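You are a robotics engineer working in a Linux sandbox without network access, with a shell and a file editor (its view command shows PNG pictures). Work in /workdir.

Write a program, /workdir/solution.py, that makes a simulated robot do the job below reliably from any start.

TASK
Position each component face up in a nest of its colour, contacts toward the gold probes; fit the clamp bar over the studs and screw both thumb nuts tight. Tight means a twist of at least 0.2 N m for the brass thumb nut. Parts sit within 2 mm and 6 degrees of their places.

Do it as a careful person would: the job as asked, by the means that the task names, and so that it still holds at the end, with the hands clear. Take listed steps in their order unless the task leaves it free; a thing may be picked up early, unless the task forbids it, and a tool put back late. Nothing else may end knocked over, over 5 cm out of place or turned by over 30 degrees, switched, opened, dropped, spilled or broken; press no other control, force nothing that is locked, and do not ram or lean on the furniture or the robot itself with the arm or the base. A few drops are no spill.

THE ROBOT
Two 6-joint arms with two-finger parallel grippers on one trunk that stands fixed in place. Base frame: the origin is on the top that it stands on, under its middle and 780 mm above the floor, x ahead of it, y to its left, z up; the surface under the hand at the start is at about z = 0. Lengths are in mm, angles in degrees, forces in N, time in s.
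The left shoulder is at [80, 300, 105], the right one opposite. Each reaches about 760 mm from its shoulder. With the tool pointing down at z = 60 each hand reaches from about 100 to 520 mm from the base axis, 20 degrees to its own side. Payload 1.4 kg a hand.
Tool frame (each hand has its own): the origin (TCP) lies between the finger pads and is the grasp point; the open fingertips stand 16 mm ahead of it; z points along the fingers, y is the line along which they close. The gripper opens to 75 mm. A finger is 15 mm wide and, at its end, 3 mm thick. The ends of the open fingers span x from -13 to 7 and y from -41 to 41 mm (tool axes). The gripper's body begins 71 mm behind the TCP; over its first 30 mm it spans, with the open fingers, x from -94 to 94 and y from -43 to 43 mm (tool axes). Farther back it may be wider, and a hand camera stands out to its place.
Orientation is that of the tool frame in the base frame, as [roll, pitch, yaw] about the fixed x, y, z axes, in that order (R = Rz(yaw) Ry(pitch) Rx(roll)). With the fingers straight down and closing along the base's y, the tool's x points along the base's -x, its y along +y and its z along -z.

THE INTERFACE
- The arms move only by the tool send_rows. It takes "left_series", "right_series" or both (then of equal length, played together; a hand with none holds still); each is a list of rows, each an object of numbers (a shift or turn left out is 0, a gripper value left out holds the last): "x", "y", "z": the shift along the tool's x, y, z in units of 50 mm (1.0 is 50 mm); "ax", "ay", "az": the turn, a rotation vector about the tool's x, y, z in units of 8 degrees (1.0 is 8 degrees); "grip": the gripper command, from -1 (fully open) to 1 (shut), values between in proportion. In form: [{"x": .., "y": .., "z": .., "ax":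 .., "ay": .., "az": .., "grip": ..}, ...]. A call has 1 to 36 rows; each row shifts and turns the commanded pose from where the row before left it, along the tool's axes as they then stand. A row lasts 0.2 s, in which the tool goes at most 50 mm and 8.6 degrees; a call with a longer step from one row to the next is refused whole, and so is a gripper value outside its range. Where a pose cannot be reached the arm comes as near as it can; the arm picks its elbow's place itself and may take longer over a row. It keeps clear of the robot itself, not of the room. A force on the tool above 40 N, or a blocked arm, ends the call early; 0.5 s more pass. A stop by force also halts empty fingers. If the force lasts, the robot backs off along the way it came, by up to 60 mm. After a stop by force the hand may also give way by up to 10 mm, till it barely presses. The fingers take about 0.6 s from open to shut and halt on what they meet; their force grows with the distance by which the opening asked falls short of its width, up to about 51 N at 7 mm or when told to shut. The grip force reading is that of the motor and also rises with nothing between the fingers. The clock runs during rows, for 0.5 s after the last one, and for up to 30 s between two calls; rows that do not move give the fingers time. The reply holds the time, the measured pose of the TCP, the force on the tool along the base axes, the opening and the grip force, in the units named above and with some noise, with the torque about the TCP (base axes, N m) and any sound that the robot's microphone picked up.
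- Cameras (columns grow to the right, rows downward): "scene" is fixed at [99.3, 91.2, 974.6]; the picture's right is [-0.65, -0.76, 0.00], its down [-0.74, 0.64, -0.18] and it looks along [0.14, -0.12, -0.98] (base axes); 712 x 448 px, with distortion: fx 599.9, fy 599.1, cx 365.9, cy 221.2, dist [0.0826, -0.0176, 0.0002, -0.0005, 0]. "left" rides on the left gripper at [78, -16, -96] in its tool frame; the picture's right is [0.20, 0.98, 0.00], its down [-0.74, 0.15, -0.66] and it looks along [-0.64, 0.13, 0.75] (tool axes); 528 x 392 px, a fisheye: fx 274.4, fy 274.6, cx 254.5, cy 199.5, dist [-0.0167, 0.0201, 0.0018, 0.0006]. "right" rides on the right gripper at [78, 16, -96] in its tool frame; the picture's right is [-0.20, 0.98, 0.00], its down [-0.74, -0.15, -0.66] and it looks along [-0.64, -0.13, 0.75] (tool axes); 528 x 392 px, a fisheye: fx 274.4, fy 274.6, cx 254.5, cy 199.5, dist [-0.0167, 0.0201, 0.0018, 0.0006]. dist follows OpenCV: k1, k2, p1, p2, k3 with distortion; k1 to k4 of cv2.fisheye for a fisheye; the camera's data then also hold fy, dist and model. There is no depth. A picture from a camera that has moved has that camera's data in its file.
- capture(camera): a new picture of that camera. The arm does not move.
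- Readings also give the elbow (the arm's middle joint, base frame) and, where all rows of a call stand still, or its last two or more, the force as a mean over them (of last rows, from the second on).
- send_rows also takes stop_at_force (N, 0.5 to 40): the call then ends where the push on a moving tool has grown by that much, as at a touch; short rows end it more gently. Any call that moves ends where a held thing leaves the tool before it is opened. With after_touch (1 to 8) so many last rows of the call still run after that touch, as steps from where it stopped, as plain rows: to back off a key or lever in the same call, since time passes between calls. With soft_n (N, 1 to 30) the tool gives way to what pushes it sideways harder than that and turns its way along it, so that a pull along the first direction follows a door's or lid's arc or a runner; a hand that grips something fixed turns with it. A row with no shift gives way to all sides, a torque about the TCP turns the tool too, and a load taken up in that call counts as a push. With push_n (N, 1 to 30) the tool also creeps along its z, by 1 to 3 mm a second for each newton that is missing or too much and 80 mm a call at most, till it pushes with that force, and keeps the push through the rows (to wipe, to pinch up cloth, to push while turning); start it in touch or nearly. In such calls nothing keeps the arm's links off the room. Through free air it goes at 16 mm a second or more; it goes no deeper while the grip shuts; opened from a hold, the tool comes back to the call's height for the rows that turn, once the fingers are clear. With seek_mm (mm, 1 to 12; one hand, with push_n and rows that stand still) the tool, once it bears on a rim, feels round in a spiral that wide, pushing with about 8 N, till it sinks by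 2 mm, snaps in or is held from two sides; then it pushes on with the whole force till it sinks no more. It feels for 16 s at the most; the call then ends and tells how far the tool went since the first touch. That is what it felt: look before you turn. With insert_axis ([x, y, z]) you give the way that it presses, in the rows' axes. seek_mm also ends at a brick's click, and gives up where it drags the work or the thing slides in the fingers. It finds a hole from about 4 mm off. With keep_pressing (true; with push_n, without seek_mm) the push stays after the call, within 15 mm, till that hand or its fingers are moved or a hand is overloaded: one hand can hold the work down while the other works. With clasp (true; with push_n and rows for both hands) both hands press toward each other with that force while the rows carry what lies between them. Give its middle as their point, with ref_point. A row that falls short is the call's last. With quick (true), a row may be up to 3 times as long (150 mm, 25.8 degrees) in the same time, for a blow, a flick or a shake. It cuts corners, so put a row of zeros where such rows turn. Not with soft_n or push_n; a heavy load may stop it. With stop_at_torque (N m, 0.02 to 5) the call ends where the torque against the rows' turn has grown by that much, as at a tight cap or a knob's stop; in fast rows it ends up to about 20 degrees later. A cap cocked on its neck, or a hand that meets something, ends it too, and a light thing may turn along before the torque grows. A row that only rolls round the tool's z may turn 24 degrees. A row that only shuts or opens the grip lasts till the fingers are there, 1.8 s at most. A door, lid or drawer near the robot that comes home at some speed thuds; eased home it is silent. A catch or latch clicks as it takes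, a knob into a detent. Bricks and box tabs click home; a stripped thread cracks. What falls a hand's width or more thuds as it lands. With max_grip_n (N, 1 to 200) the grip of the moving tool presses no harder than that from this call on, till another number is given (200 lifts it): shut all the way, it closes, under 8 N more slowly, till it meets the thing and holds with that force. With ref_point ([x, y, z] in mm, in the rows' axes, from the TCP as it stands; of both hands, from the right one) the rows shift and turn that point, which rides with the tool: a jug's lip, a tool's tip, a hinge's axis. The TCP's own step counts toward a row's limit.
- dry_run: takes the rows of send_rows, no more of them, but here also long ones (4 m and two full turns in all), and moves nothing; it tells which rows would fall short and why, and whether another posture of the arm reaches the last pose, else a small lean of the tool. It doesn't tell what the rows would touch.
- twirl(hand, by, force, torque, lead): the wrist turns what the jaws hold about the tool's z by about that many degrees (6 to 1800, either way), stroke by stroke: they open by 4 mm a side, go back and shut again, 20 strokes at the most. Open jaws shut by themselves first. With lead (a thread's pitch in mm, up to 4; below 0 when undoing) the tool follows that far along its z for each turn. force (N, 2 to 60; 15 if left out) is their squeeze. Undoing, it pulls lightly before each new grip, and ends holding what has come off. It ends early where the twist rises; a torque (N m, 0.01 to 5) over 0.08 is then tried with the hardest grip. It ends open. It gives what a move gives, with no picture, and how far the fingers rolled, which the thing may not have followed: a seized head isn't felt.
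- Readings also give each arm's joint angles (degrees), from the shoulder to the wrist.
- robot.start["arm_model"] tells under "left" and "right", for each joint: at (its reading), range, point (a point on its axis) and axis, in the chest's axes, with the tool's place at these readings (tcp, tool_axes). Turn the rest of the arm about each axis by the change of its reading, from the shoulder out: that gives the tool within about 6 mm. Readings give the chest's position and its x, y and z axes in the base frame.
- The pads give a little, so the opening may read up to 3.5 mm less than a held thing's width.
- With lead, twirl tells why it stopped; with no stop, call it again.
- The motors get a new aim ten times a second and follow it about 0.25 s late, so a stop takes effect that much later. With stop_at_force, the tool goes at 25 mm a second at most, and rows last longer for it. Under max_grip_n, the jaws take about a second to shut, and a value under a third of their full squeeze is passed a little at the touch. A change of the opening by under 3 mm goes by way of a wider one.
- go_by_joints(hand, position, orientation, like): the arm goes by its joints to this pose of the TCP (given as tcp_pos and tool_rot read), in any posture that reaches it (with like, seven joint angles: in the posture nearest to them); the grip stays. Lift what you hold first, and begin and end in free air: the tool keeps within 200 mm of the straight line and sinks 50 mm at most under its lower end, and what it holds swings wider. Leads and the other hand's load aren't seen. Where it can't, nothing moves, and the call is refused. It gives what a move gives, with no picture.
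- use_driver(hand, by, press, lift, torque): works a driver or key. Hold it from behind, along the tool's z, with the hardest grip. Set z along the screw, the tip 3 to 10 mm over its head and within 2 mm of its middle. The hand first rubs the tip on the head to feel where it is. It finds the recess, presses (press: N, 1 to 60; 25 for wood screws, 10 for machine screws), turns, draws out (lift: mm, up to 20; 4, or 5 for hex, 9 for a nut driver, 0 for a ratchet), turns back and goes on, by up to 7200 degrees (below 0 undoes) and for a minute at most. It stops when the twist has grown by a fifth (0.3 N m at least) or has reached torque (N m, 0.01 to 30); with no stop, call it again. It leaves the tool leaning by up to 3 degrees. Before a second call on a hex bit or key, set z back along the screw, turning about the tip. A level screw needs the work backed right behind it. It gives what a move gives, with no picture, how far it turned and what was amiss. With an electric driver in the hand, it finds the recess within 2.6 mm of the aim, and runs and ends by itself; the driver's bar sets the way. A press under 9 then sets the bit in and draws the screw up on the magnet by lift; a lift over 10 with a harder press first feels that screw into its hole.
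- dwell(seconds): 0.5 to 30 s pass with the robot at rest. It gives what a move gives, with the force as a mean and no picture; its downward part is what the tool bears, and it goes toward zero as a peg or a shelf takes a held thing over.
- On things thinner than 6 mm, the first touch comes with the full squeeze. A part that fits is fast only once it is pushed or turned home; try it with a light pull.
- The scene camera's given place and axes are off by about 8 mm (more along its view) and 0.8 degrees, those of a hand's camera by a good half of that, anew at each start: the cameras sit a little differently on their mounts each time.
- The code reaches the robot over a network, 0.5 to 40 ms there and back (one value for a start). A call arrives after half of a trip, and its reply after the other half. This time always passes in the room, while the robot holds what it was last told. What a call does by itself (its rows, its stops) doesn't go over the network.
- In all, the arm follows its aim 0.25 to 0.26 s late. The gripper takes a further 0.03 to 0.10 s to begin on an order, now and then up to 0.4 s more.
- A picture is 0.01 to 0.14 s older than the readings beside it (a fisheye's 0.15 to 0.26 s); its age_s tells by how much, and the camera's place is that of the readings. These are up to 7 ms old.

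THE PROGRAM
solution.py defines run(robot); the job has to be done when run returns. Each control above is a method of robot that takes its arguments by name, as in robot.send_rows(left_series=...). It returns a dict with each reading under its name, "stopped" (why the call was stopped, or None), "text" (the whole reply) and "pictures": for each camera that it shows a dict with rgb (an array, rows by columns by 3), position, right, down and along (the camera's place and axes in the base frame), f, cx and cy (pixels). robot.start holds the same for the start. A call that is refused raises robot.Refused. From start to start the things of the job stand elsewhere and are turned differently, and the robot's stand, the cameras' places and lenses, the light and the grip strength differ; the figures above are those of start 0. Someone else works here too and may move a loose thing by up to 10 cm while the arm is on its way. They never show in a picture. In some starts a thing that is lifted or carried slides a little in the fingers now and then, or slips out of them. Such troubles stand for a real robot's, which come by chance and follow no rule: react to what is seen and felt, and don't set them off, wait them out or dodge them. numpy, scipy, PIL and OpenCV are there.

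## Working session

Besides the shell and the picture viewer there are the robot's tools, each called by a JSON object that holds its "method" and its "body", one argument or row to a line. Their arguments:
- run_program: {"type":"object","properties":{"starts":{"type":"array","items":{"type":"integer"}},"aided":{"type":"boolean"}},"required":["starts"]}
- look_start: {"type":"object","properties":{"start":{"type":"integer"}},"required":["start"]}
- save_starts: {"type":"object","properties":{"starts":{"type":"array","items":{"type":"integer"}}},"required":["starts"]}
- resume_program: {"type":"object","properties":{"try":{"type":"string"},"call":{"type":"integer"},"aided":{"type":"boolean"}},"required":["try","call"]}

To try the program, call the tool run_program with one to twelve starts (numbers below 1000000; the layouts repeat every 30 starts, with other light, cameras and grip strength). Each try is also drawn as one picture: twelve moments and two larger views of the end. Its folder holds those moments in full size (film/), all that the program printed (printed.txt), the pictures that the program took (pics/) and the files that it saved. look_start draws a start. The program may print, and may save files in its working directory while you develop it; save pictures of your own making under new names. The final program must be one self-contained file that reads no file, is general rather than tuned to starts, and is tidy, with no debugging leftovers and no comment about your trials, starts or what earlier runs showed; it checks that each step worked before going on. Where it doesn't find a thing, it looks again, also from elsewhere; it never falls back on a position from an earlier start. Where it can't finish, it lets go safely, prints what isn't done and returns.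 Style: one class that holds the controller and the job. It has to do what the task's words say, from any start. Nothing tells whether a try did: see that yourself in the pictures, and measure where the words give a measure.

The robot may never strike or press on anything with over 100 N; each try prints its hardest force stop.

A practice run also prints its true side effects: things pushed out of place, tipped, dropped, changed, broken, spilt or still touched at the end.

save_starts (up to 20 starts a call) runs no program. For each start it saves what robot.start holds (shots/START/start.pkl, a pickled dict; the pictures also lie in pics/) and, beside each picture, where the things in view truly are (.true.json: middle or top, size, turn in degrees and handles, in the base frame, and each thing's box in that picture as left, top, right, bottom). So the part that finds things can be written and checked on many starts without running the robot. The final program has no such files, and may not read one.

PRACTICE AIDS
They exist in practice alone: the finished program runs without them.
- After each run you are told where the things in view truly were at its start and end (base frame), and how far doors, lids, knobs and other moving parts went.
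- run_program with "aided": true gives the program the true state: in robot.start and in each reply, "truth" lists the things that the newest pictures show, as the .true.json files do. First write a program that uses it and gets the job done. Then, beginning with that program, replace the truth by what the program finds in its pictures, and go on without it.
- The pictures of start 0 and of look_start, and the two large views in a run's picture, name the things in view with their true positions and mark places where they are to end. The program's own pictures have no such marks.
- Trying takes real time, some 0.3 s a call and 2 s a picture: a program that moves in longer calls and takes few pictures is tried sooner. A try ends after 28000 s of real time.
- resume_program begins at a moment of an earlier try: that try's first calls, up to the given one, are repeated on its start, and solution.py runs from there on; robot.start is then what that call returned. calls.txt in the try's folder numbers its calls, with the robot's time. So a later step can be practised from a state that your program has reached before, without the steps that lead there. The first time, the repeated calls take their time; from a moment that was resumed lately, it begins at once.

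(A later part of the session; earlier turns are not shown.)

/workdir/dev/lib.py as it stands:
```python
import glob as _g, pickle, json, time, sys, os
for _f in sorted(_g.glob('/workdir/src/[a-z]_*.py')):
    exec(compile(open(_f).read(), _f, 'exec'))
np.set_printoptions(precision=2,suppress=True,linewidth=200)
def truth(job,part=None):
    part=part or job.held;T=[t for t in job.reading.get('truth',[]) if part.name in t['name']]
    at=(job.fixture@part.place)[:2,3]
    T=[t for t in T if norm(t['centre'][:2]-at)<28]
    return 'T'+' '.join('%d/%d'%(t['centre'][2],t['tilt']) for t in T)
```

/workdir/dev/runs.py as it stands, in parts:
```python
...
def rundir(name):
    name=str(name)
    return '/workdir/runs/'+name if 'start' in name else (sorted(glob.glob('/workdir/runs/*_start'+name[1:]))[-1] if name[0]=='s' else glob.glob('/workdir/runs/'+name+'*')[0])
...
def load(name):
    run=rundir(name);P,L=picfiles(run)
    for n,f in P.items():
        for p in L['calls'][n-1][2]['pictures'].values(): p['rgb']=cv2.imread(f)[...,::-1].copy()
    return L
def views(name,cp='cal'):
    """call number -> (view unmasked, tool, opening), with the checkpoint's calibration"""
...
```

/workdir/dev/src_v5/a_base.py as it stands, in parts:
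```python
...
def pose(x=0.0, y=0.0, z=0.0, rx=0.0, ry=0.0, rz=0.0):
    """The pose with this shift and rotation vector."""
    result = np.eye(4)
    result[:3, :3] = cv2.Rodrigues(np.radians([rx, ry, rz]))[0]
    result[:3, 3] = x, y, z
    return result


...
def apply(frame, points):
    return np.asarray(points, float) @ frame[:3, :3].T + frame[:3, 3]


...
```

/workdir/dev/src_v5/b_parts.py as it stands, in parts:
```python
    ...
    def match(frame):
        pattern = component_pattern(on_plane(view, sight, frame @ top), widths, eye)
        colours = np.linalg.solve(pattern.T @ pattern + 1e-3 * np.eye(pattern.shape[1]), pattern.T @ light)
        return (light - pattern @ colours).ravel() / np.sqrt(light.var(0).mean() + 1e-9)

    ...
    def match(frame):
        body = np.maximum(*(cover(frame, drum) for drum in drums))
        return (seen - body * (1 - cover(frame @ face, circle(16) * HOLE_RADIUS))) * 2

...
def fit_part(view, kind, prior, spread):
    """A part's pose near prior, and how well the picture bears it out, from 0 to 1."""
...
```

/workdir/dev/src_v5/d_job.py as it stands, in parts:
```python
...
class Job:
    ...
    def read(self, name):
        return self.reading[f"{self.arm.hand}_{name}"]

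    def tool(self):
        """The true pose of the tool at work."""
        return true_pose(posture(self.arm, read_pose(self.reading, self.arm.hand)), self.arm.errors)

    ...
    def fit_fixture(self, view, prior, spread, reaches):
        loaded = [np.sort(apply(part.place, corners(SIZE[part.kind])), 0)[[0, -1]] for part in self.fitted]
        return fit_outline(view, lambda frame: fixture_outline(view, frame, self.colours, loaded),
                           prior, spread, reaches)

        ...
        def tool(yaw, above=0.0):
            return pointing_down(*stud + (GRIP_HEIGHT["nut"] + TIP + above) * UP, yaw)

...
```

{"method": "run_program", "body": {
  "starts": [15,18],
  "aided": true
}}

```text
start 15: the program ran to its end; ended at 185 s after 185 calls; force stops 0; side effects: none; picture: runs/027_start15/film.png
truly, at the start (base frame, mm): test fixture middle [285.0, -18.0, 28.0], turned -90.0 degrees; red component middle [212.0, 138.0, 7.0], turned -66.0 degrees; blue component middle [277.0, 276.0, 7.0], turned 7.0 degrees; yellow component middle [227.0, 242.0, 7.0], turned -104.0 degrees; blue component middle [392.0, 32.0, 3.0], turned 66.0 degrees; yellow component middle [334.0, 104.0, 7.0], turned 59.0 degrees; red component middle [320.0, 156.0, 7.0], turned 36.0 degrees; clamp bar middle [390.0, 198.0, 9.0], turned -90.0 degrees; brass thumb nut middle [257.0, 147.0, 13.0], turned 84.0 degrees; brass thumb nut middle [337.0, 207.0, 13.0], turned 93.0 degrees; finished component middle [401.0, -325.0, 27.0], turned -90.0 degrees; finished component middle [358.0, -325.0, 27.0], turned -89.0 degrees; finished component middle [444.0, -324.0, 27.0], turned -90.0 degrees; finished component middle [401.0, -358.0, 27.0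], turned -89.0 degrees; finished component middle [444.0, -357.0, 27.0], turned -89.0 degrees; finished component middle [401.0, -358.0, 10.0], turned -92.0 degrees
truly, at the end (base frame, mm): test fixture middle [285.0, -18.0, 28.0], turned -90.0 degrees; red component middle [212.0, 138.0, 7.0], turned -66.0 degrees; blue component middle [277.0, 276.0, 7.0], turned 7.0 degrees; yellow component middle [227.0, 242.0, 7.0], turned -104.0 degrees; blue component middle [392.0, 32.0, 3.0], turned 66.0 degrees; yellow component middle [334.0, 104.0, 7.0], turned 59.0 degrees; red component middle [320.0, 156.0, 7.0], turned 36.0 degrees; clamp bar middle [390.0, 198.0, 9.0], turned -90.0 degrees; brass thumb nut middle [257.0, 147.0, 13.0], turned 84.0 degrees; brass thumb nut middle [337.0, 207.0, 13.0], turned 93.0 degrees; raw component middle [468.0, -17.0, 7.0], turned -83.0 degrees; raw component middle [468.0, 35.0, 7.0], turned -89.0 degrees; batch card middle [235.0, -185.0, 0.0], turned -87.0 degrees; hex key middle [225.0, -590.0, 3.0], turned -75.0 degrees; raw component middle [468.0, 87.0, 7.0], turned -83.0 degrees; first near bristle tuft middle [464.0, -156.0, 115.0], turned to 0.0 degrees (shut 0.0, open 50.0)
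truly, parts that move: first near bristle tuft turns from 0 (shut) to 50 (open) degrees: 0 at the start, 0 to 0 on the way, 0 at the end; first near bristle tips slides from 0 (shut) to 28 (open) mm: -0 at the start, -0 to -0 on the way, -0 at the end; first left bristle tuft turns from 0 (shut) to 50 (open) degrees: 0 at the start, 0 to 0 on the way, 0 at the end

start 18: the program ran to its end; ended at 183 s after 184 calls; force stops 0; side effects: none; picture: runs/027_start18/film.png
truly, at the start (base frame, mm): test fixture middle [310.0, 48.0, 28.0], turned -4.0 degrees; red component middle [259.0, 237.0, 7.0], turned 27.0 degrees; blue component middle [217.0, 397.0, 3.0], turned -175.0 degrees; yellow component middle [284.0, 298.0, 7.0], turned -162.0 degrees; blue component middle [272.0, 190.0, 7.0], turned -102.0 degrees; yellow component middle [224.0, 307.0, 7.0], turned -70.0 degrees; red component middle [254.0, 353.0, 6.0], turned -18.0 degrees; clamp bar middle [390.0, 248.0, 9.0], turned -90.0 degrees; brass thumb nut middle [326.0, 230.0, 13.0], turned 81.0 degrees; brass thumb nut middle [330.0, 177.0, 13.0], turned 31.0 degrees; finished component middle [401.0, -308.0, 27.0], turned -89.0 degrees; finished component middle [401.0, -275.0, 27.0], turned -90.0 degrees; finished component middle [358.0, -275.0, 27.0], turned -89.0 degrees; finished component middle [444.0, -307.0, 27.0], turned -89.0 degrees; finished component middle [444.0, -274.0, 27.0], turned -90.0 degrees; finished component middle [358.0, -341.0, 27.0], turned -88.0 degrees
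truly, at the end (base frame, mm): test fixture middle [310.0, 48.0, 28.0], turned -4.0 degrees; blue component middle [272.0, 190.0, 7.0], turned -102.0 degrees; clamp bar middle [390.0, 248.0, 9.0], turned -90.0 degrees; brass thumb nut middle [330.0, 177.0, 13.0], turned 31.0 degrees; hex key middle [225.0, -540.0, 3.0], turned -75.0 degrees; raw component middle [468.0, 33.0, 7.0], turned -83.0 degrees; raw component middle [468.0, 85.0, 7.0], turned -89.0 degrees; raw component middle [468.0, 137.0, 7.0], turned -83.0 degrees; batch card middle [235.0, -135.0, 0.0], turned -87.0 degrees; first left bristle tuft middle [483.0, -81.0, 116.0], turned to 0.0 degrees (shut 0.0, open 50.0); first near bristle tuft middle [464.0, -106.0, 115.0], turned to 0.0 degrees (shut 0.0, open 50.0); parts tray middle [500.0, 85.0, 6.0], turned -90.0 degrees; first left bristle tips middle [483.0, -81.0, 148.0], slid to -0.0 (shut 0.0, open 28.0); first near bristle tips middle [464.0, -106.0, 147.0], slid to -0.0 (shut 0.0, open 28.0); wire lead middle [492.0, 131.0, 4.0], turned -83.0 degrees; parts mat middle [300.0, 248.0, 2.0], turned -90.0 degrees
truly, parts that move: first near bristle tuft turns from 0 (shut) to 50 (open) degrees: 0 at the start, 0 to 0 on the way, 0 at the end; first left bristle tuft turns from 0 (shut) to 50 (open) degrees: 0 at the start, 0 to 0 on the way, 0 at the end; first left bristle tips slides from 0 (shut) to 28 (open) mm: -0 at the start, -0 to -0 on the way, -0 at the end; first near bristle tips slides from 0 (shut) to 28 (open) mm: -0 at the start, -0 to -0 on the way, -0 at the end
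```

```bash
cd /workdir && paste <(grep PROF runs/027_start15/out.txt | cut -d' ' -f4- | cut -c1-52| awk '{printf "%-56s\n",$0}') <(grep PROF runs/027_start18/out.txt | cut -d' ' -f4- | cut -c1-52)
```

```text
180 -9.0 [-9.8 -0.9  3.1] [-0.8, 0.9, 6.4] 25.6         	180 -9.0 [-7.9  1.2  2.8] [3.9, -4.8, 7.5] 25.6
180 -8.0 [-8.8 -1.2  3.1] [1.2, -1.0, 4.6] 25.6         	180 -8.0 [-10.2   0.9   3.1] [0.2, 0.0, 2.5] 25.6
180 -7.0 [-8.1 -1.1  3. ] [0.6, -2.2, 5.6] 25.6         	180 -7.0 [-8.2  0.4  2.9] [-0.8, -1.4, 3.6] 25.8
180 -6.0 [-7.5 -1.5  3.1] [1.0, -1.0, 3.1] 25.6         	180 -6.0 [-6.5  1.6  3. ] [0.8, -1.2, 3.3] 25.6
180 -5.0 [-5.1 -1.1  3. ] [2.9, -3.4, 5.2] 25.6         	180 -5.0 [-6.4  1.5  3. ] [-0.2, -1.1, 4.3] 25.8
180 -4.0 [-6.7 -3.5  0.2] [-0.1, -1.0, 3.6] 25.6        	180 -4.0 [-4.4  1.3  3. ] [0.3, -1.5, 4.9] 25.6
180 -3.0 [-3.   0.6  3. ] [1.8, -2.8, 3.8] 25.6         	180 -3.0 [-4.9  1.7  2.9] [1.1, -1.2, 6.9] 25.8
180 -2.0 [-2.5 -2.2 -0. ] [-0.6, -0.5, 1.0] 25.6        	180 -2.0 [-4.3  1.5  3. ] [0.9, -1.3, 3.4] 25.8
180 -1.0 [-2.  -1.7 -0. ] [0.0, -0.6, 1.6] 25.6         	180 -1.0 [-2.4  1.5  2.9] [0.4, -2.1, 3.6] 25.8
180 0.0 [ 0.  -0.2  0. ] [0.9, -1.1, 3.4] 25.6          	180 0.0 [-2.6  3.4  1.9] [0.7, -0.2, 0.9] 25.6
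180 1.0 [ 0.4 -1.6  0.1] [0.2, -0.6, 2.2] 25.6          	180 1.0 [-0.9  1.7  0.1] [0.3, -0.6, 1.8] 25.6
180 2.0 [ 1.8 -1.8  0. ] [0.4, -0.7, 1.2] 25.6          	180 2.0 [1.4 2.  0.1] [1.0, -1.1, 1.9] 25.6
180 3.0 [3.4 0.9 2.9] [2.1, -1.5, 2.7] 25.6             	180 3.0 [1.9 1.1 2.7] [-0.9, 0.1, 4.3] 25.6
180 4.0 [ 2.4 -1.1  3. ] [2.3, -2.1, 6.4] 25.6          	180 4.0 [ 3.3 -0.1  3. ] [2.2, -3.1, 5.8] 25.8
180 5.0 [ 1.5 -2.7  0.2] [-0.1, 0.2, 1.2] 25.6          	180 5.0 [3.1 2.5 3.2] [1.3, -2.2, 2.7] 25.6
180 6.0 [ 6.9 -2.2  3.1] [1.3, -1.3, 1.8] 25.6          	180 6.0 [4.1 2.  3.1] [1.0, -1.4, 3.9] 25.8
180 7.0 [ 6.9 -2.1  3.1] [1.6, -1.3, 4.3] 25.6          	180 7.0 [6.  0.9 3.1] [0.6, -2.4, 4.1] 25.8
180 8.0 [ 6.4 -2.1  3.1] [1.6, -1.2, 5.4] 25.6          	180 8.0 [6.2 1.5 3.3] [1.1, -1.8, 5.2] 25.6
180 9.0 [ 7.2 -0.6  3. ] [1.9, -1.8, 4.0] 25.6          	180 9.0 [7.3 1.4 3.1] [0.9, -1.8, 6.5] 25.6
0 -9.0 [-9.7 -0.2  3.1] [2.6, -3.5, 6.6] 25.6           	0 -9.0 [-6.6  0.7  2.9] [2.2, -2.2, 6.8] 25.6
0 -8.0 [-9.1  0.1  3.2] [1.4, -2.9, 4.2] 25.6           	0 -8.0 [-9.7  1.4  3.1] [0.5, 0.2, 4.0] 25.6
0 -7.0 [-9.6 -0.7  3.2] [2.4, -2.1, 5.2] 25.6           	0 -7.0 [-8.3  0.2  3.1] [1.7, -2.5, 3.5] 25.6
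0 -6.0 [-5.5 -0.4  3.1] [2.3, -1.2, 5.2] 25.6           	0 -6.0 [-7.9  0.2  3.1] [0.6, -1.1, 1.6] 25.6
0 -5.0 [-5.9 -1.4  3.2] [2.3, -0.8, 3.9] 25.6           	0 -5.0 [-5.8  0.4  3. ] [0.1, -2.8, 4.3] 25.6
0 -4.0 [-4.8 -1.3  3.1] [2.1, -0.6, 4.2] 25.6           	0 -4.0 [-5.8  1.5  3. ] [0.2, -1.7, 4.2] 25.8
0 -3.0 [-3.5 -0.8  3.1] [1.0, -0.6, 3.7] 25.6           	0 -3.0 [-2.4 -0.8  2.9] [0.9, -1.8, 3.6] 25.6
0 -2.0 [-3.2 -0.6  3.1] [1.8, -1.7, 4.2] 25.6           	0 -2.0 [-2.9 -0.3  2.9] [1.2, -3.8, 6.3] 25.8
0 -1.0 [-1.4 -1.1  0.1] [1.9, -3.3, 4.4] 25.6           	0 -1.0 [0.  0.6 0. ] [2.2, -2.7, 2.8] 25.6
0 0.0 [-1.  -0.8  0.1] [-0.1, -0.4, 1.5] 25.6           	0 0.0 [-1.2  1.1  0. ] [0.0, -2.4, 6.0] 25.6
0 1.0 [-0.1 -0.3  0.1] [2.3, -3.0, 3.6] 25.6            	0 1.0 [-0.2  1.3  0.1] [1.3, -2.1, 2.6] 25.6
0 2.0 [ 1.8 -0.9  0.1] [2.9, -1.2, 2.8] 25.6            	0 2.0 [1.1 0.9 1.2] [-0.9, 0.4, 1.3] 25.6
0 3.0 [ 2.2 -1.6  0.1] [1.7, -2.3, 3.0] 25.6            	0 3.0 [1.  0.7 0.1] [1.4, -2.7, 2.5] 25.6
0 4.0 [ 3.  -1.   3.1] [-0.2, 0.0, 1.8] 25.6            	0 4.0 [3.5 2.  3.2] [0.1, -1.8, 3.8] 25.6
0 5.0 [ 4.4 -0.5  3.1] [-0.3, 0.4, 1.4] 25.6            	0 5.0 [4.  1.5 3.1] [3.3, -2.9, 5.3] 25.6
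0 6.0 [ 6.1 -0.7  3.1] [2.3, -1.5, 5.0] 25.6            	0 6.0 [4.3 0.7 3.1] [0.9, -1.7, 3.5] 25.6
0 7.0 [ 6.3 -0.5  3.2] [2.6, -2.5, 5.2] 25.6            	0 7.0 [5.  0.3 3.1] [0.3, -1.2, 2.9] 25.6
0 8.0 [ 6.8 -1.4  3.1] [2.7, -2.9, 5.1] 25.6            	0 8.0 [7.1 0.1 3.1] [1.3, -3.2, 4.7] 25.8
0 9.0 [ 9.2 -0.7  3.1] [1.2, -0.4, 2.4] 25.6            	0 9.0 [9.1 0.4 3. ] [-0.9, -0.5, 3.2] 25.6
```

```bash
cd /workdir/dev && ls ../runs | tail -22 | tr '\n' ' ' && cat > t21.py <<'EOF'
import lib,sys,re
from lib import *
from runs import *
for run in sys.argv[1:]:
    j,V=views(run);R=[]
    for n,v in V.items():
        T=[t for t in v.reading.get('truth',[]) if re.match('(red|blue|yellow) component',t['name']) and abs(t['centre'][2]-29)<0.6 and t['tilt']<2]
        if not T or v.width<30 or any('bar' in t['name'] and t['centre'][2]>20 for t in v.reading['truth']): continue
        places=[]
        for t in T:
            x,y=min(NESTS,key=lambda p:norm(apply(j.fixture,[*p,0])[:2]-t['centre'][:2]))
            places.append(Record(kind='component',place=pose(x,y,NEST_FLOOR,rz=90*np.sign(y)),name=t['name']))
        j.fitted=places
        f,share,c=j.fit_fixture(v.view,j.fixture,[3,3,3,1,1,1],(7,4,2))
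        if share<0.85 or c<100: continue
        for p in places:
            P=f@p.place
            found,q=fit_part(v.view,'component',P,[5,5,5,.3,.3,3])
            eye=apply(inv(P),v.view.pose[:3,3])
            if q>0.9 and norm(eye)<190: R.append((p.name[0],norm(eye),eye[2],(inv(P)@found)[2,3]))
    print(run,' | '.join('%s n=%d z=%.2f±%.2f pct=%.2f'%(c,len(a),a[:,2].mean(),a[:,2].std(),(100*a[:,2]/a[:,1]).mean()) for c in 'ryb' for a in [np.array([r[1:] for r in R if r[0]==c])] if len(a)))
EOF
python3 t21.py $(ls ../runs | grep -E '^02[34]')
```

```text
020_start6 021_start6 022_start3 022_start4 022_start6 023_start0 023_start10 023_start15 023_start18 023_start2 023_start7 024_start10 024_start15 024_start18 024_start7 025_start0 025_start15 025_start18 026_start15 026_start18 027_start15 027_start18 023_start0 r n=18 z=-0.19±0.36 pct=-0.14 | y n=18 z=0.09±0.89 pct=0.03 | b n=15 z=-0.76±0.95 pct=-0.64
023_start10 r n=1 z=-0.49±0.00 pct=-0.32 | y n=3 z=0.11±0.11 pct=0.07 | b n=5 z=-0.02±1.29 pct=-0.05
023_start15 r n=3 z=-0.46±0.88 pct=-0.30 | y n=24 z=1.21±0.84 pct=0.85 | b n=13 z=0.02±0.77 pct=0.00
023_start18 r n=7 z=0.41±0.68 pct=0.29 | y n=6 z=0.86±0.34 pct=0.65 | b n=3 z=0.11±0.71 pct=0.04
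023_start2 r n=7 z=0.09±0.47 pct=0.05 | y n=7 z=-0.11±0.49 pct=-0.09 | b n=4 z=-0.05±0.86 pct=-0.08
023_start7 
024_start10 y n=15 z=0.51±0.51 pct=0.34 | b n=21 z=-0.77±0.62 pct=-0.50
024_start15 r n=25 z=-0.34±1.00 pct=-0.22 | y n=5 z=1.12±1.20 pct=0.76 | b n=29 z=0.14±0.87 pct=0.09
024_start18 r n=3 z=0.42±0.90 pct=0.22 | y n=7 z=0.36±0.32 pct=0.25 | b n=2 z=-0.39±0.64 pct=-0.33
024_start7 
```

```bash
cd /workdir && W=130 dev/lg 026_start18 60 84; W=130 dev/lg 026_start15 30 53
```

```text
[62 72]   pick 1 [174.83 124.62  -0.4    0.13   2.94  58.58] 0.95
[64 73]   pick 1 [173.57 124.03  -0.76  -0.5    2.11  58.78] 0.93
[66 74]   pick 1 [173.96 124.98  -0.12  -0.69   2.54  58.24] 0.94
[67 75]    settle [-0.39  0.01 -0.62  0.11 -0.17 -0.02]
[68 77]   width 23.3 21.8
[71 81]    in hand [-0.01  0.3   1.85 -0.    1.3   0.44] 0.915 0.915 23.3
[71 81]    fixture [-0.73  0.26 -0.14 -0.08  0.04  0.05] 0.99 263
[73 82]    in hand [0.62 0.07 1.17 0.02 2.11 0.33] 0.925 0.925 23.3
[73 82]    fixture [-0.26  0.44 -0.34 -0.02  0.06  0.07] 0.95 233
[76 85]    in hand [0.9  0.19 1.61 0.19 1.55 0.47] 0.923 0.923 23.3
[76 85]    fixture [-0.08  0.74 -0.05 -0.02  0.04  0.13] 0.93 210
[76 85] LAY [1.3 1.2 0.2] [3.4 1.6 3.2] [0.9, -2.8, 3.3] T32/0
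[78 86]    in hand [-0.31  0.04 -0.42  0.09  0.99  0.59] 0.917 0.917 23.3
[78 86]    fixture [ 0.86  1.39 -0.04 -0.1   0.02 -0.15] 0.91 209
[81 88]    in hand [-0.37 -0.04 -0.39  0.32  0.4   0.32] 0.936 0.936 23.3
[81 88]    fixture [ 0.73  1.5   0.02 -0.01  0.   -0.15] 0.93 223
[81 88] LAY [ 0.6 -0.2  1.8] [ 1.6 -0.1  3.2] [0.2, -0.3, 1.6] T31/1
[83 91] REL [-1.7 -0.7  1.5] [0.5, 0.6, 0.2] T29/0
[84 92] SW1 [-3.3 -3.5  4. ] [-0.6, 1.4, -0.5] T29/0
[32 41]   pick 1 [316.87 157.71  -0.46  -1.81   1.45 125.67] 0.96
[34 42]   pick 1 [316.02 157.37  -1.46  -1.22   0.72 125.59] 0.97
[36 43]   pick 1 [316.28 157.17  -0.71  -1.34   0.51 125.42] 0.98
[37 44]    settle [ 0.57  0.24 -0.9  -0.    0.1   0.03]
[38 46]   width 23.4 21.6
[39 48]    SYNC [-1.27  0.51 -3.07 -0.2  -0.58 -0.11]
[42 52]    in hand [ 0.76 -0.17  1.24  0.28  1.55  0.45] 0.936 0.936 23.4
[42 52]    fixture [ 0.25 -1.09 -0.63 -0.05  0.05 -0.11] 0.99 262
[44 53]    in hand [-0.08  0.05  0.22  0.36  2.37  0.28] 0.946 0.946 23.4
[44 53]    fixture [ 0.54 -1.38 -0.5   0.05 -0.05 -0.07] 0.99 247
[47 55]    in hand [0.54 0.28 1.05 0.22 1.3  0.5 ] 0.934 0.934 23.0
[47 55]    fixture [ 0.93 -1.54 -0.64  0.16  0.05 -0.13] 0.99 214
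[47 55] LAY [ 3.3  2.5 -0.1] [5.4 3.  3.2] [1.8, 0.6, 2.7] T33/0
[49 56]    in hand [-1.13 -0.28 -1.6   0.32  1.08  0.39] 0.934 0.934 23.4
[49 56]    fixture [-0.68 -0.25 -0.55  0.04  0.02  0.09] 1.0 218
[52 59]    in hand [ 0.16 -0.06  0.21  0.55 -0.48 -0.16] 0.939 0.939 23.4
[52 59]    fixture [-0.1  -0.25 -0.87  0.14 -0.06  0.08] 0.97 226
[52 59] LAY [1.  1.  2.1] [1.8 1.2 3.2] [-1.1, 2.8, 2.4] T32/0
```

```bash
cd /workdir/dev && cat > t22.py <<'EOF'
import lib,sys,re
from lib import *
from runs import *
for run in sys.argv[1:]:
    j,V=views(run);L=pickle.load(open(rundir(run)+'/log.pkl','rb'));C=L['calls']
    out=open(rundir(run)+'/out.txt').read().split('\n')
    for i,(m,kw,r) in enumerate(C):
        if kw.get('max_grip_n')==25:
            h='left' if 'left_series' in kw else 'right'
            b=[c[2] for c in C[:i] if c[0]=='send_rows'][-1]
            n=max(k for k in V if k<=i);v=V[n]
            line=[l for l in out if l.startswith('[%d '%n) and 'pick' in l][0]
            P=pose(*map(float,re.search(r'pick \d \[(.*)\]',line).group(1).split()))
            free,q=fit_part(v.view,'component',P,[8,8,8,1,1,3])
            j.arm=v.arm;j.reading=b;tip=apply(j.tool(),[0,0,TIP])[2]
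            nxt=[l for l in out if 'felt' in l and i<int(l[1:].split()[0])<i+14]
            print(run,i+1,'dz on closing %.2f'%(r[h+'_tcp_pos'][2]-b[h+'_tcp_pos'][2]),'fz',b[h+'_ft_force'][2],r[h+'_ft_force'][2],'part z %.1f free %.1f tip %.1f'%(P[2,3],free[2,3],tip),P[:2,3].round(),nxt[0].split('felt')[1][:20] if nxt else '',nxt[0].split()[-1] if nxt else '')
EOF
python3 t22.py 024_start15 024_start18 024_start10
```

```text
024_start15 38 dz on closing -0.10 fz 2.2 1.3 part z -0.6 free -0.7 tip 2.2 [316. 157.]  [ 2.87  3.67 -0.8 ] T32/1
024_start15 74 dz on closing 0.40 fz -0.6 1.7 part z -3.0 free -3.0 tip -0.6 [390.  34.]  [2.35 2.8  0.88] [- T32/1
024_start15 111 dz on closing -0.20 fz 7.5 5.4 part z 0.6 free 0.7 tip 4.1 [269. 279.]  
024_start15 153 dz on closing -0.40 fz -0.4 0.5 part z 0.9 free 1.1 tip 2.3 [171.  62.]  [3.94 3.47 1.51] [1 T32/1
024_start15 187 dz on closing 0.20 fz 1.3 0.0 part z 29.2 free 29.4 tip 31.9 [303.  29.]  
024_start15 213 dz on closing -0.40 fz 1.1 1.8 part z -3.7 free -3.8 tip -1.1 [406. -30.]  [3.31 1.88 0.42] [2 T32/1
024_start15 255 dz on closing -1.20 fz 0.0 0.4 part z 32.7 free 35.6 tip 34.5 [303.  26.]  
024_start15 277 dz on closing 0.00 fz 1.8 1.4 part z -0.7 free -0.8 tip 1.4 [167.   3.]  [4.35 2.27 0.91] [1 T32/0
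024_start15 319 dz on closing -0.40 fz 3.3 2.4 part z 2.3 free 2.4 tip 4.2 [330. 105.]  [4.11 3.17 0.99] [0 T33/0
024_start15 411 dz on closing -0.50 fz 1.6 0.0 part z 0.7 free 0.7 tip 2.3 [ 130. -119.]  [3.23 2.33 1.48] [0 T32/0
024_start15 445 dz on closing -0.50 fz 1.1 2.8 part z 1.8 free 2.0 tip 3.1 [220. 244.]  
024_start15 470 dz on closing 0.10 fz 0.8 1.0 part z 0.2 free 0.1 tip 2.0 [169.  63.]  [2.46 3.14 1.41] [0 T32/1
024_start15 509 dz on closing -0.10 fz 3.6 1.5 part z -0.4 free -0.5 tip 2.2 [207. 141.]  [3.69 1.59 0.93] [1 T33/1
024_start18 44 dz on closing 0.10 fz 5.1 3.9 part z -0.6 free -0.7 tip 2.6 [268. 354.]  
024_start18 68 dz on closing -1.00 fz -0.2 0.6 part z 0.1 free -0.1 tip 2.4 [171. 121.]  
024_start18 101 dz on closing -0.70 fz 0.3 0.3 part z 15.1 free 15.2 tip 17.4 [411.  70.]  [2.14 3.63 0.68] [0 T32/0
024_start18 195 dz on closing -0.20 fz 0.9 1.9 part z -0.3 free -0.4 tip 1.6 [169. 119.]  [2.59 2.82 1.01] [- T32/0
024_start18 280 dz on closing -3.70 fz 6.2 2.0 part z 28.3 free 28.4 tip 32.7 [279.  29.]  
024_start18 306 dz on closing -0.40 fz 0.7 1.8 part z -0.2 free -0.3 tip 2.3 [169.  34.]  [2.82 5.14 0.47] [0 T32/1
024_start18 358 dz on closing -0.50 fz 1.9 0.7 part z 0.7 free 0.5 tip 3.0 [299. 299.]  [3.51 4.28 0.48] [- T32/1
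024_start18 392 dz on closing -0.40 fz -0.4 0.3 part z 0.3 free 0.3 tip 2.6 [237. 310.]  
024_start18 415 dz on closing -0.20 fz 4.6 2.0 part z 1.1 free 0.8 tip 3.4 [202. 179.]  [3.65 2.54 0.55] [1 T33/1
024_start18 452 dz on closing -0.10 fz 0.2 1.3 part z 0.7 free 0.6 tip 3.1 [288. 192.]  [2.15 3.83 0.13] [2 T32/1
024_start18 499 dz on closing -0.70 fz 1.4 1.0 part z -3.6 free -3.8 tip -1.2 [230. 400.]  [2.82 2.68 0.77] [0 T32/1
024_start18 535 dz on closing -0.20 fz 2.7 2.9 part z 0.5 free 0.4 tip 3.2 [275. 237.]  [ 3.54  2.5  -0.31] T32/0
024_start18 626 dz on closing 0.00 fz 4.2 2.9 part z 1.4 free 1.3 tip 3.7 [251. 198.]  [4.6  2.62 0.63] [1 T33/0
024_start10 79 dz on closing 0.20 fz 6.2 5.5 part z 2.2 free 2.1 tip 5.9 [155. 329.]  
024_start10 105 dz on closing 0.30 fz 0.7 2.5 part z -1.3 free -1.3 tip 0.4 [282. 222.]  [3.47 1.57 1.52] [0 T33/0
024_start10 146 dz on closing 0.00 fz 8.1 6.5 part z -0.7 free -0.7 tip 2.8 [166. 521.]  
024_start10 172 dz on closing -0.10 fz 0.9 0.8 part z -1.4 free -1.5 tip 0.6 [270. 159.]  [2.89 4.65 1.56] [0 T33/0
024_start10 206 dz on closing -0.20 fz 3.2 0.4 part z 1.8 free 1.9 tip 3.9 [180. 397.]  [3.81 2.28 0.75] [- T33/1
024_start10 243 dz on closing -0.90 fz 8.1 7.6 part z 2.0 free 1.9 tip 6.2 [261. 474.]  
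024_start10 268 dz on closing 0.00 fz 0.1 -0.5 part z 1.5 free 1.4 tip 3.2 [289.  82.]  [2.34 3.99 0.82] [- T33/0
024_start10 307 dz on closing -0.20 fz 2.0 2.0 part z 1.3 free 1.0 tip 3.1 [214. 332.]  
024_start10 330 dz on closing 0.00 fz 1.3 1.4 part z -1.7 free -1.7 tip 1.1 [292. 163.]  [3.8  1.6  0.46] [- T33/1
024_start10 365 dz on closing 0.90 fz 0.2 0.4 part z 26.2 free 26.2 tip 27.8 [189. 181.]  [5.28 2.67 2.73] [0 T32/6
024_start10 404 dz on closing 0.10 fz 2.2 0.8 part z -1.1 free -1.1 tip 0.5 [318. 255.]  
```

```bash
cd /workdir/dev && cat > t23.py <<'EOF'
import lib,sys,re,random
from lib import *
from runs import *
cases=[]
for run in ['024_start15','024_start18','024_start10','023_start0','023_start2','026_start15']:
    j,V=views(run);out=open(rundir(run)+'/out.txt').read().split('\n');mine=[]
    for l in out:
        m=re.match(r'\[(\d+) \d+\]   pick \d \[(.*)\] (0.9\d)',l)
        if m:
            v=V[int(m.group(1))];P=pose(*map(float,m.group(2).split()))
            T=[t for t in v.reading.get('truth',[]) if re.match('(red|blue|yellow) component',t['name']) and norm(t['centre'][:2]-P[:2,3])<22 and t['centre'][2]<9]
            if len(T)==1 and P[2,3]<6: mine.append(('table',T[0]['name'][0],v.view,P,T[0]['centre'][2]-3-P[2,3]))
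    for n,v in V.items():
        T=[t for t in v.reading.get('truth',[]) if re.match('(red|blue|yellow) component',t['name']) and abs(t['centre'][2]-29)<0.6 and t['tilt']<2]
        if not T or v.width<30 or any('bar' in t['name'] and t['centre'][2]>20 for t in v.reading['truth']): continue
        places=[]
        for t in T:
            x,y=min(NESTS,key=lambda p:norm(apply(j.fixture,[*p,0])[:2]-t['centre'][:2]))
            places.append(Record(kind='component',place=pose(x,y,NEST_FLOOR,rz=90*np.sign(y)),name=t['name']))
        j.fitted=places
        f,share,c=j.fit_fixture(v.view,j.fixture,[3,3,3,1,1,1],(7,4,2))
        if share<0.85 or c<100: continue
        for p in places:
            P=f@p.place
            if norm(apply(inv(P),v.view.pose[:3,3]))<175 and fit_part(v.view,'component',P,[5,5,5,.3,.3,3])[1]>0.9: mine.append(('nest',p.name[0],v.view,P,0))
    for k in ('table','nest'):
        for c in 'ryb':
            s=[m for m in mine if m[0]==k and m[1]==c];random.shuffle(s);cases+=s[:3]
for c in cases: c[2].lens={k:v for k,v in c[2].lens.items() if k!='rgb'}
pickle.dump(cases,open('/tmp/cases.pkl','wb'));print(len(cases))
EOF
python3 t23.py; cat > t24.py <<'EOF'
import lib,sys
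from lib import *
cases=pickle.load(open('/tmp/cases.pkl','rb'))
for L,Cn,pitch,top in eval(sys.argv[1]):
    lib.LABEL,lib.CONTACT,lib.CONTACT_PITCH,lib.LABEL_TOP=L,Cn,pitch,top
    R={}
    for k,c,view,P,dz in cases:
        f,q=fit_part(view,'component',P,[5,5,8,.5,.5,3])
        R.setdefault((k,c),[]).append([(inv(P)@f)[2,3]-dz,q])
    print(L,Cn,pitch,top,' | '.join('%s %s %.1f±%.1f q%.3f'%(*k,np.mean(v,0)[0],np.std(v,0)[0],np.mean(v,0)[1]) for k,v in sorted(R.items())))
EOF
python3 t24.py "[((-7.1,12.1,11.12),(-13,-8.55,1.85),7,6.6),((-6.9,11.7,10.8),(-13,-8.55,1.85),7,6.6),((-7,12,11),(-13,-8.55,1.85),7,6.6),((-6.9,11.7,10.8),(-13,-8.3,1.8),6.8,6.6)]"
```

```text
78
(-7.1, 12.1, 11.12) (-13, -8.55, 1.85) 7 6.6 nest b -0.4±0.8 q0.943 | nest r -0.7±0.8 q0.953 | nest y 0.3±0.8 q0.935 | table b -3.0±1.8 q0.952 | table r -3.3±1.6 q0.955 | table y -2.2±1.4 q0.966
(-6.9, 11.7, 10.8) (-13, -8.55, 1.85) 7 6.6 nest b 2.1±1.4 q0.933 | nest r 1.7±1.2 q0.945 | nest y 3.3±0.9 q0.857 | table b -0.1±1.7 q0.951 | table r -0.4±1.8 q0.953 | table y 0.8±1.4 q0.966
(-7, 12, 11) (-13, -8.55, 1.85) 7 6.6 nest b 0.5±0.9 q0.941 | nest r 0.1±0.9 q0.952 | nest y 1.3±0.8 q0.932 | table b -2.1±1.7 q0.952 | table r -2.3±1.7 q0.955 | table y -1.2±1.4 q0.967
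(-6.9, 11.7, 10.8) (-13, -8.3, 1.8) 6.8 6.6 nest b 3.0±1.1 q0.936 | nest r 2.5±0.9 q0.945 | nest y 3.7±0.8 q0.920 | table b 0.6±1.9 q0.948 | table r 0.0±1.9 q0.950 | table y 1.4±1.7 q0.965
```

```bash
cd /workdir/dev && cat > t24.py <<'EOF'
import lib,sys
from lib import *
cases=pickle.load(open('/tmp/cases.pkl','rb'))
for L,Cn,pitch,top,g,blur in eval(sys.argv[1]):
    lib.LABEL,lib.CONTACT,lib.CONTACT_PITCH,lib.LABEL_TOP,lib.LENS_BLUR=L,Cn,pitch,top,blur
    R={}
    for k,c,view,P,dz in cases:
        view.light=view.rgb**g
        f,q=fit_part(view,'component',P,[5,5,8,.5,.5,3])
        R.setdefault((k,c),[]).append([(inv(P)@f)[2,3]-dz,q])
    print(L,Cn,pitch,top,g,blur,' | '.join('%s %s %.1f±%.1f q%.3f'%(*k,np.mean(v,0)[0],np.std(v,0)[0],np.mean(v,0)[1]) for k,v in sorted(R.items())))
EOF
python3 t24.py "[((-7.1,12.1,11.12),(-13,-8.55,1.85),7,6.6,g,b) for g,b in ((1,1.2),(1.5,1.2),(1,0.9),(2.2,0.9))]"
```

```text
(-7.1, 12.1, 11.12) (-13, -8.55, 1.85) 7 6.6 1 1.2 nest b 0.9±1.5 q0.912 | nest r 0.9±0.7 q0.924 | nest y 2.0±0.6 q0.839 | table b -1.0±1.9 q0.939 | table r -1.8±1.6 q0.939 | table y 0.3±1.6 q0.958
(-7.1, 12.1, 11.12) (-13, -8.55, 1.85) 7 6.6 1.5 1.2 nest b 0.3±0.9 q0.937 | nest r 0.1±0.8 q0.947 | nest y 1.1±0.6 q0.925 | table b -2.0±1.9 q0.954 | table r -2.4±1.6 q0.955 | table y -0.9±1.5 q0.969
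(-7.1, 12.1, 11.12) (-13, -8.55, 1.85) 7 6.6 1 0.9 nest b 0.5±1.6 q0.917 | nest r 0.9±0.8 q0.922 | nest y 1.9±0.7 q0.850 | table b -0.7±1.9 q0.948 | table r -1.5±1.6 q0.947 | table y 0.7±1.8 q0.964
(-7.1, 12.1, 11.12) (-13, -8.55, 1.85) 7 6.6 2.2 0.9 nest b -0.5±0.7 q0.957 | nest r -0.7±0.8 q0.960 | nest y 0.1±0.6 q0.950 | table b -2.7±2.0 q0.968 | table r -3.1±1.6 q0.968 | table y -1.9±1.6 q0.976
```

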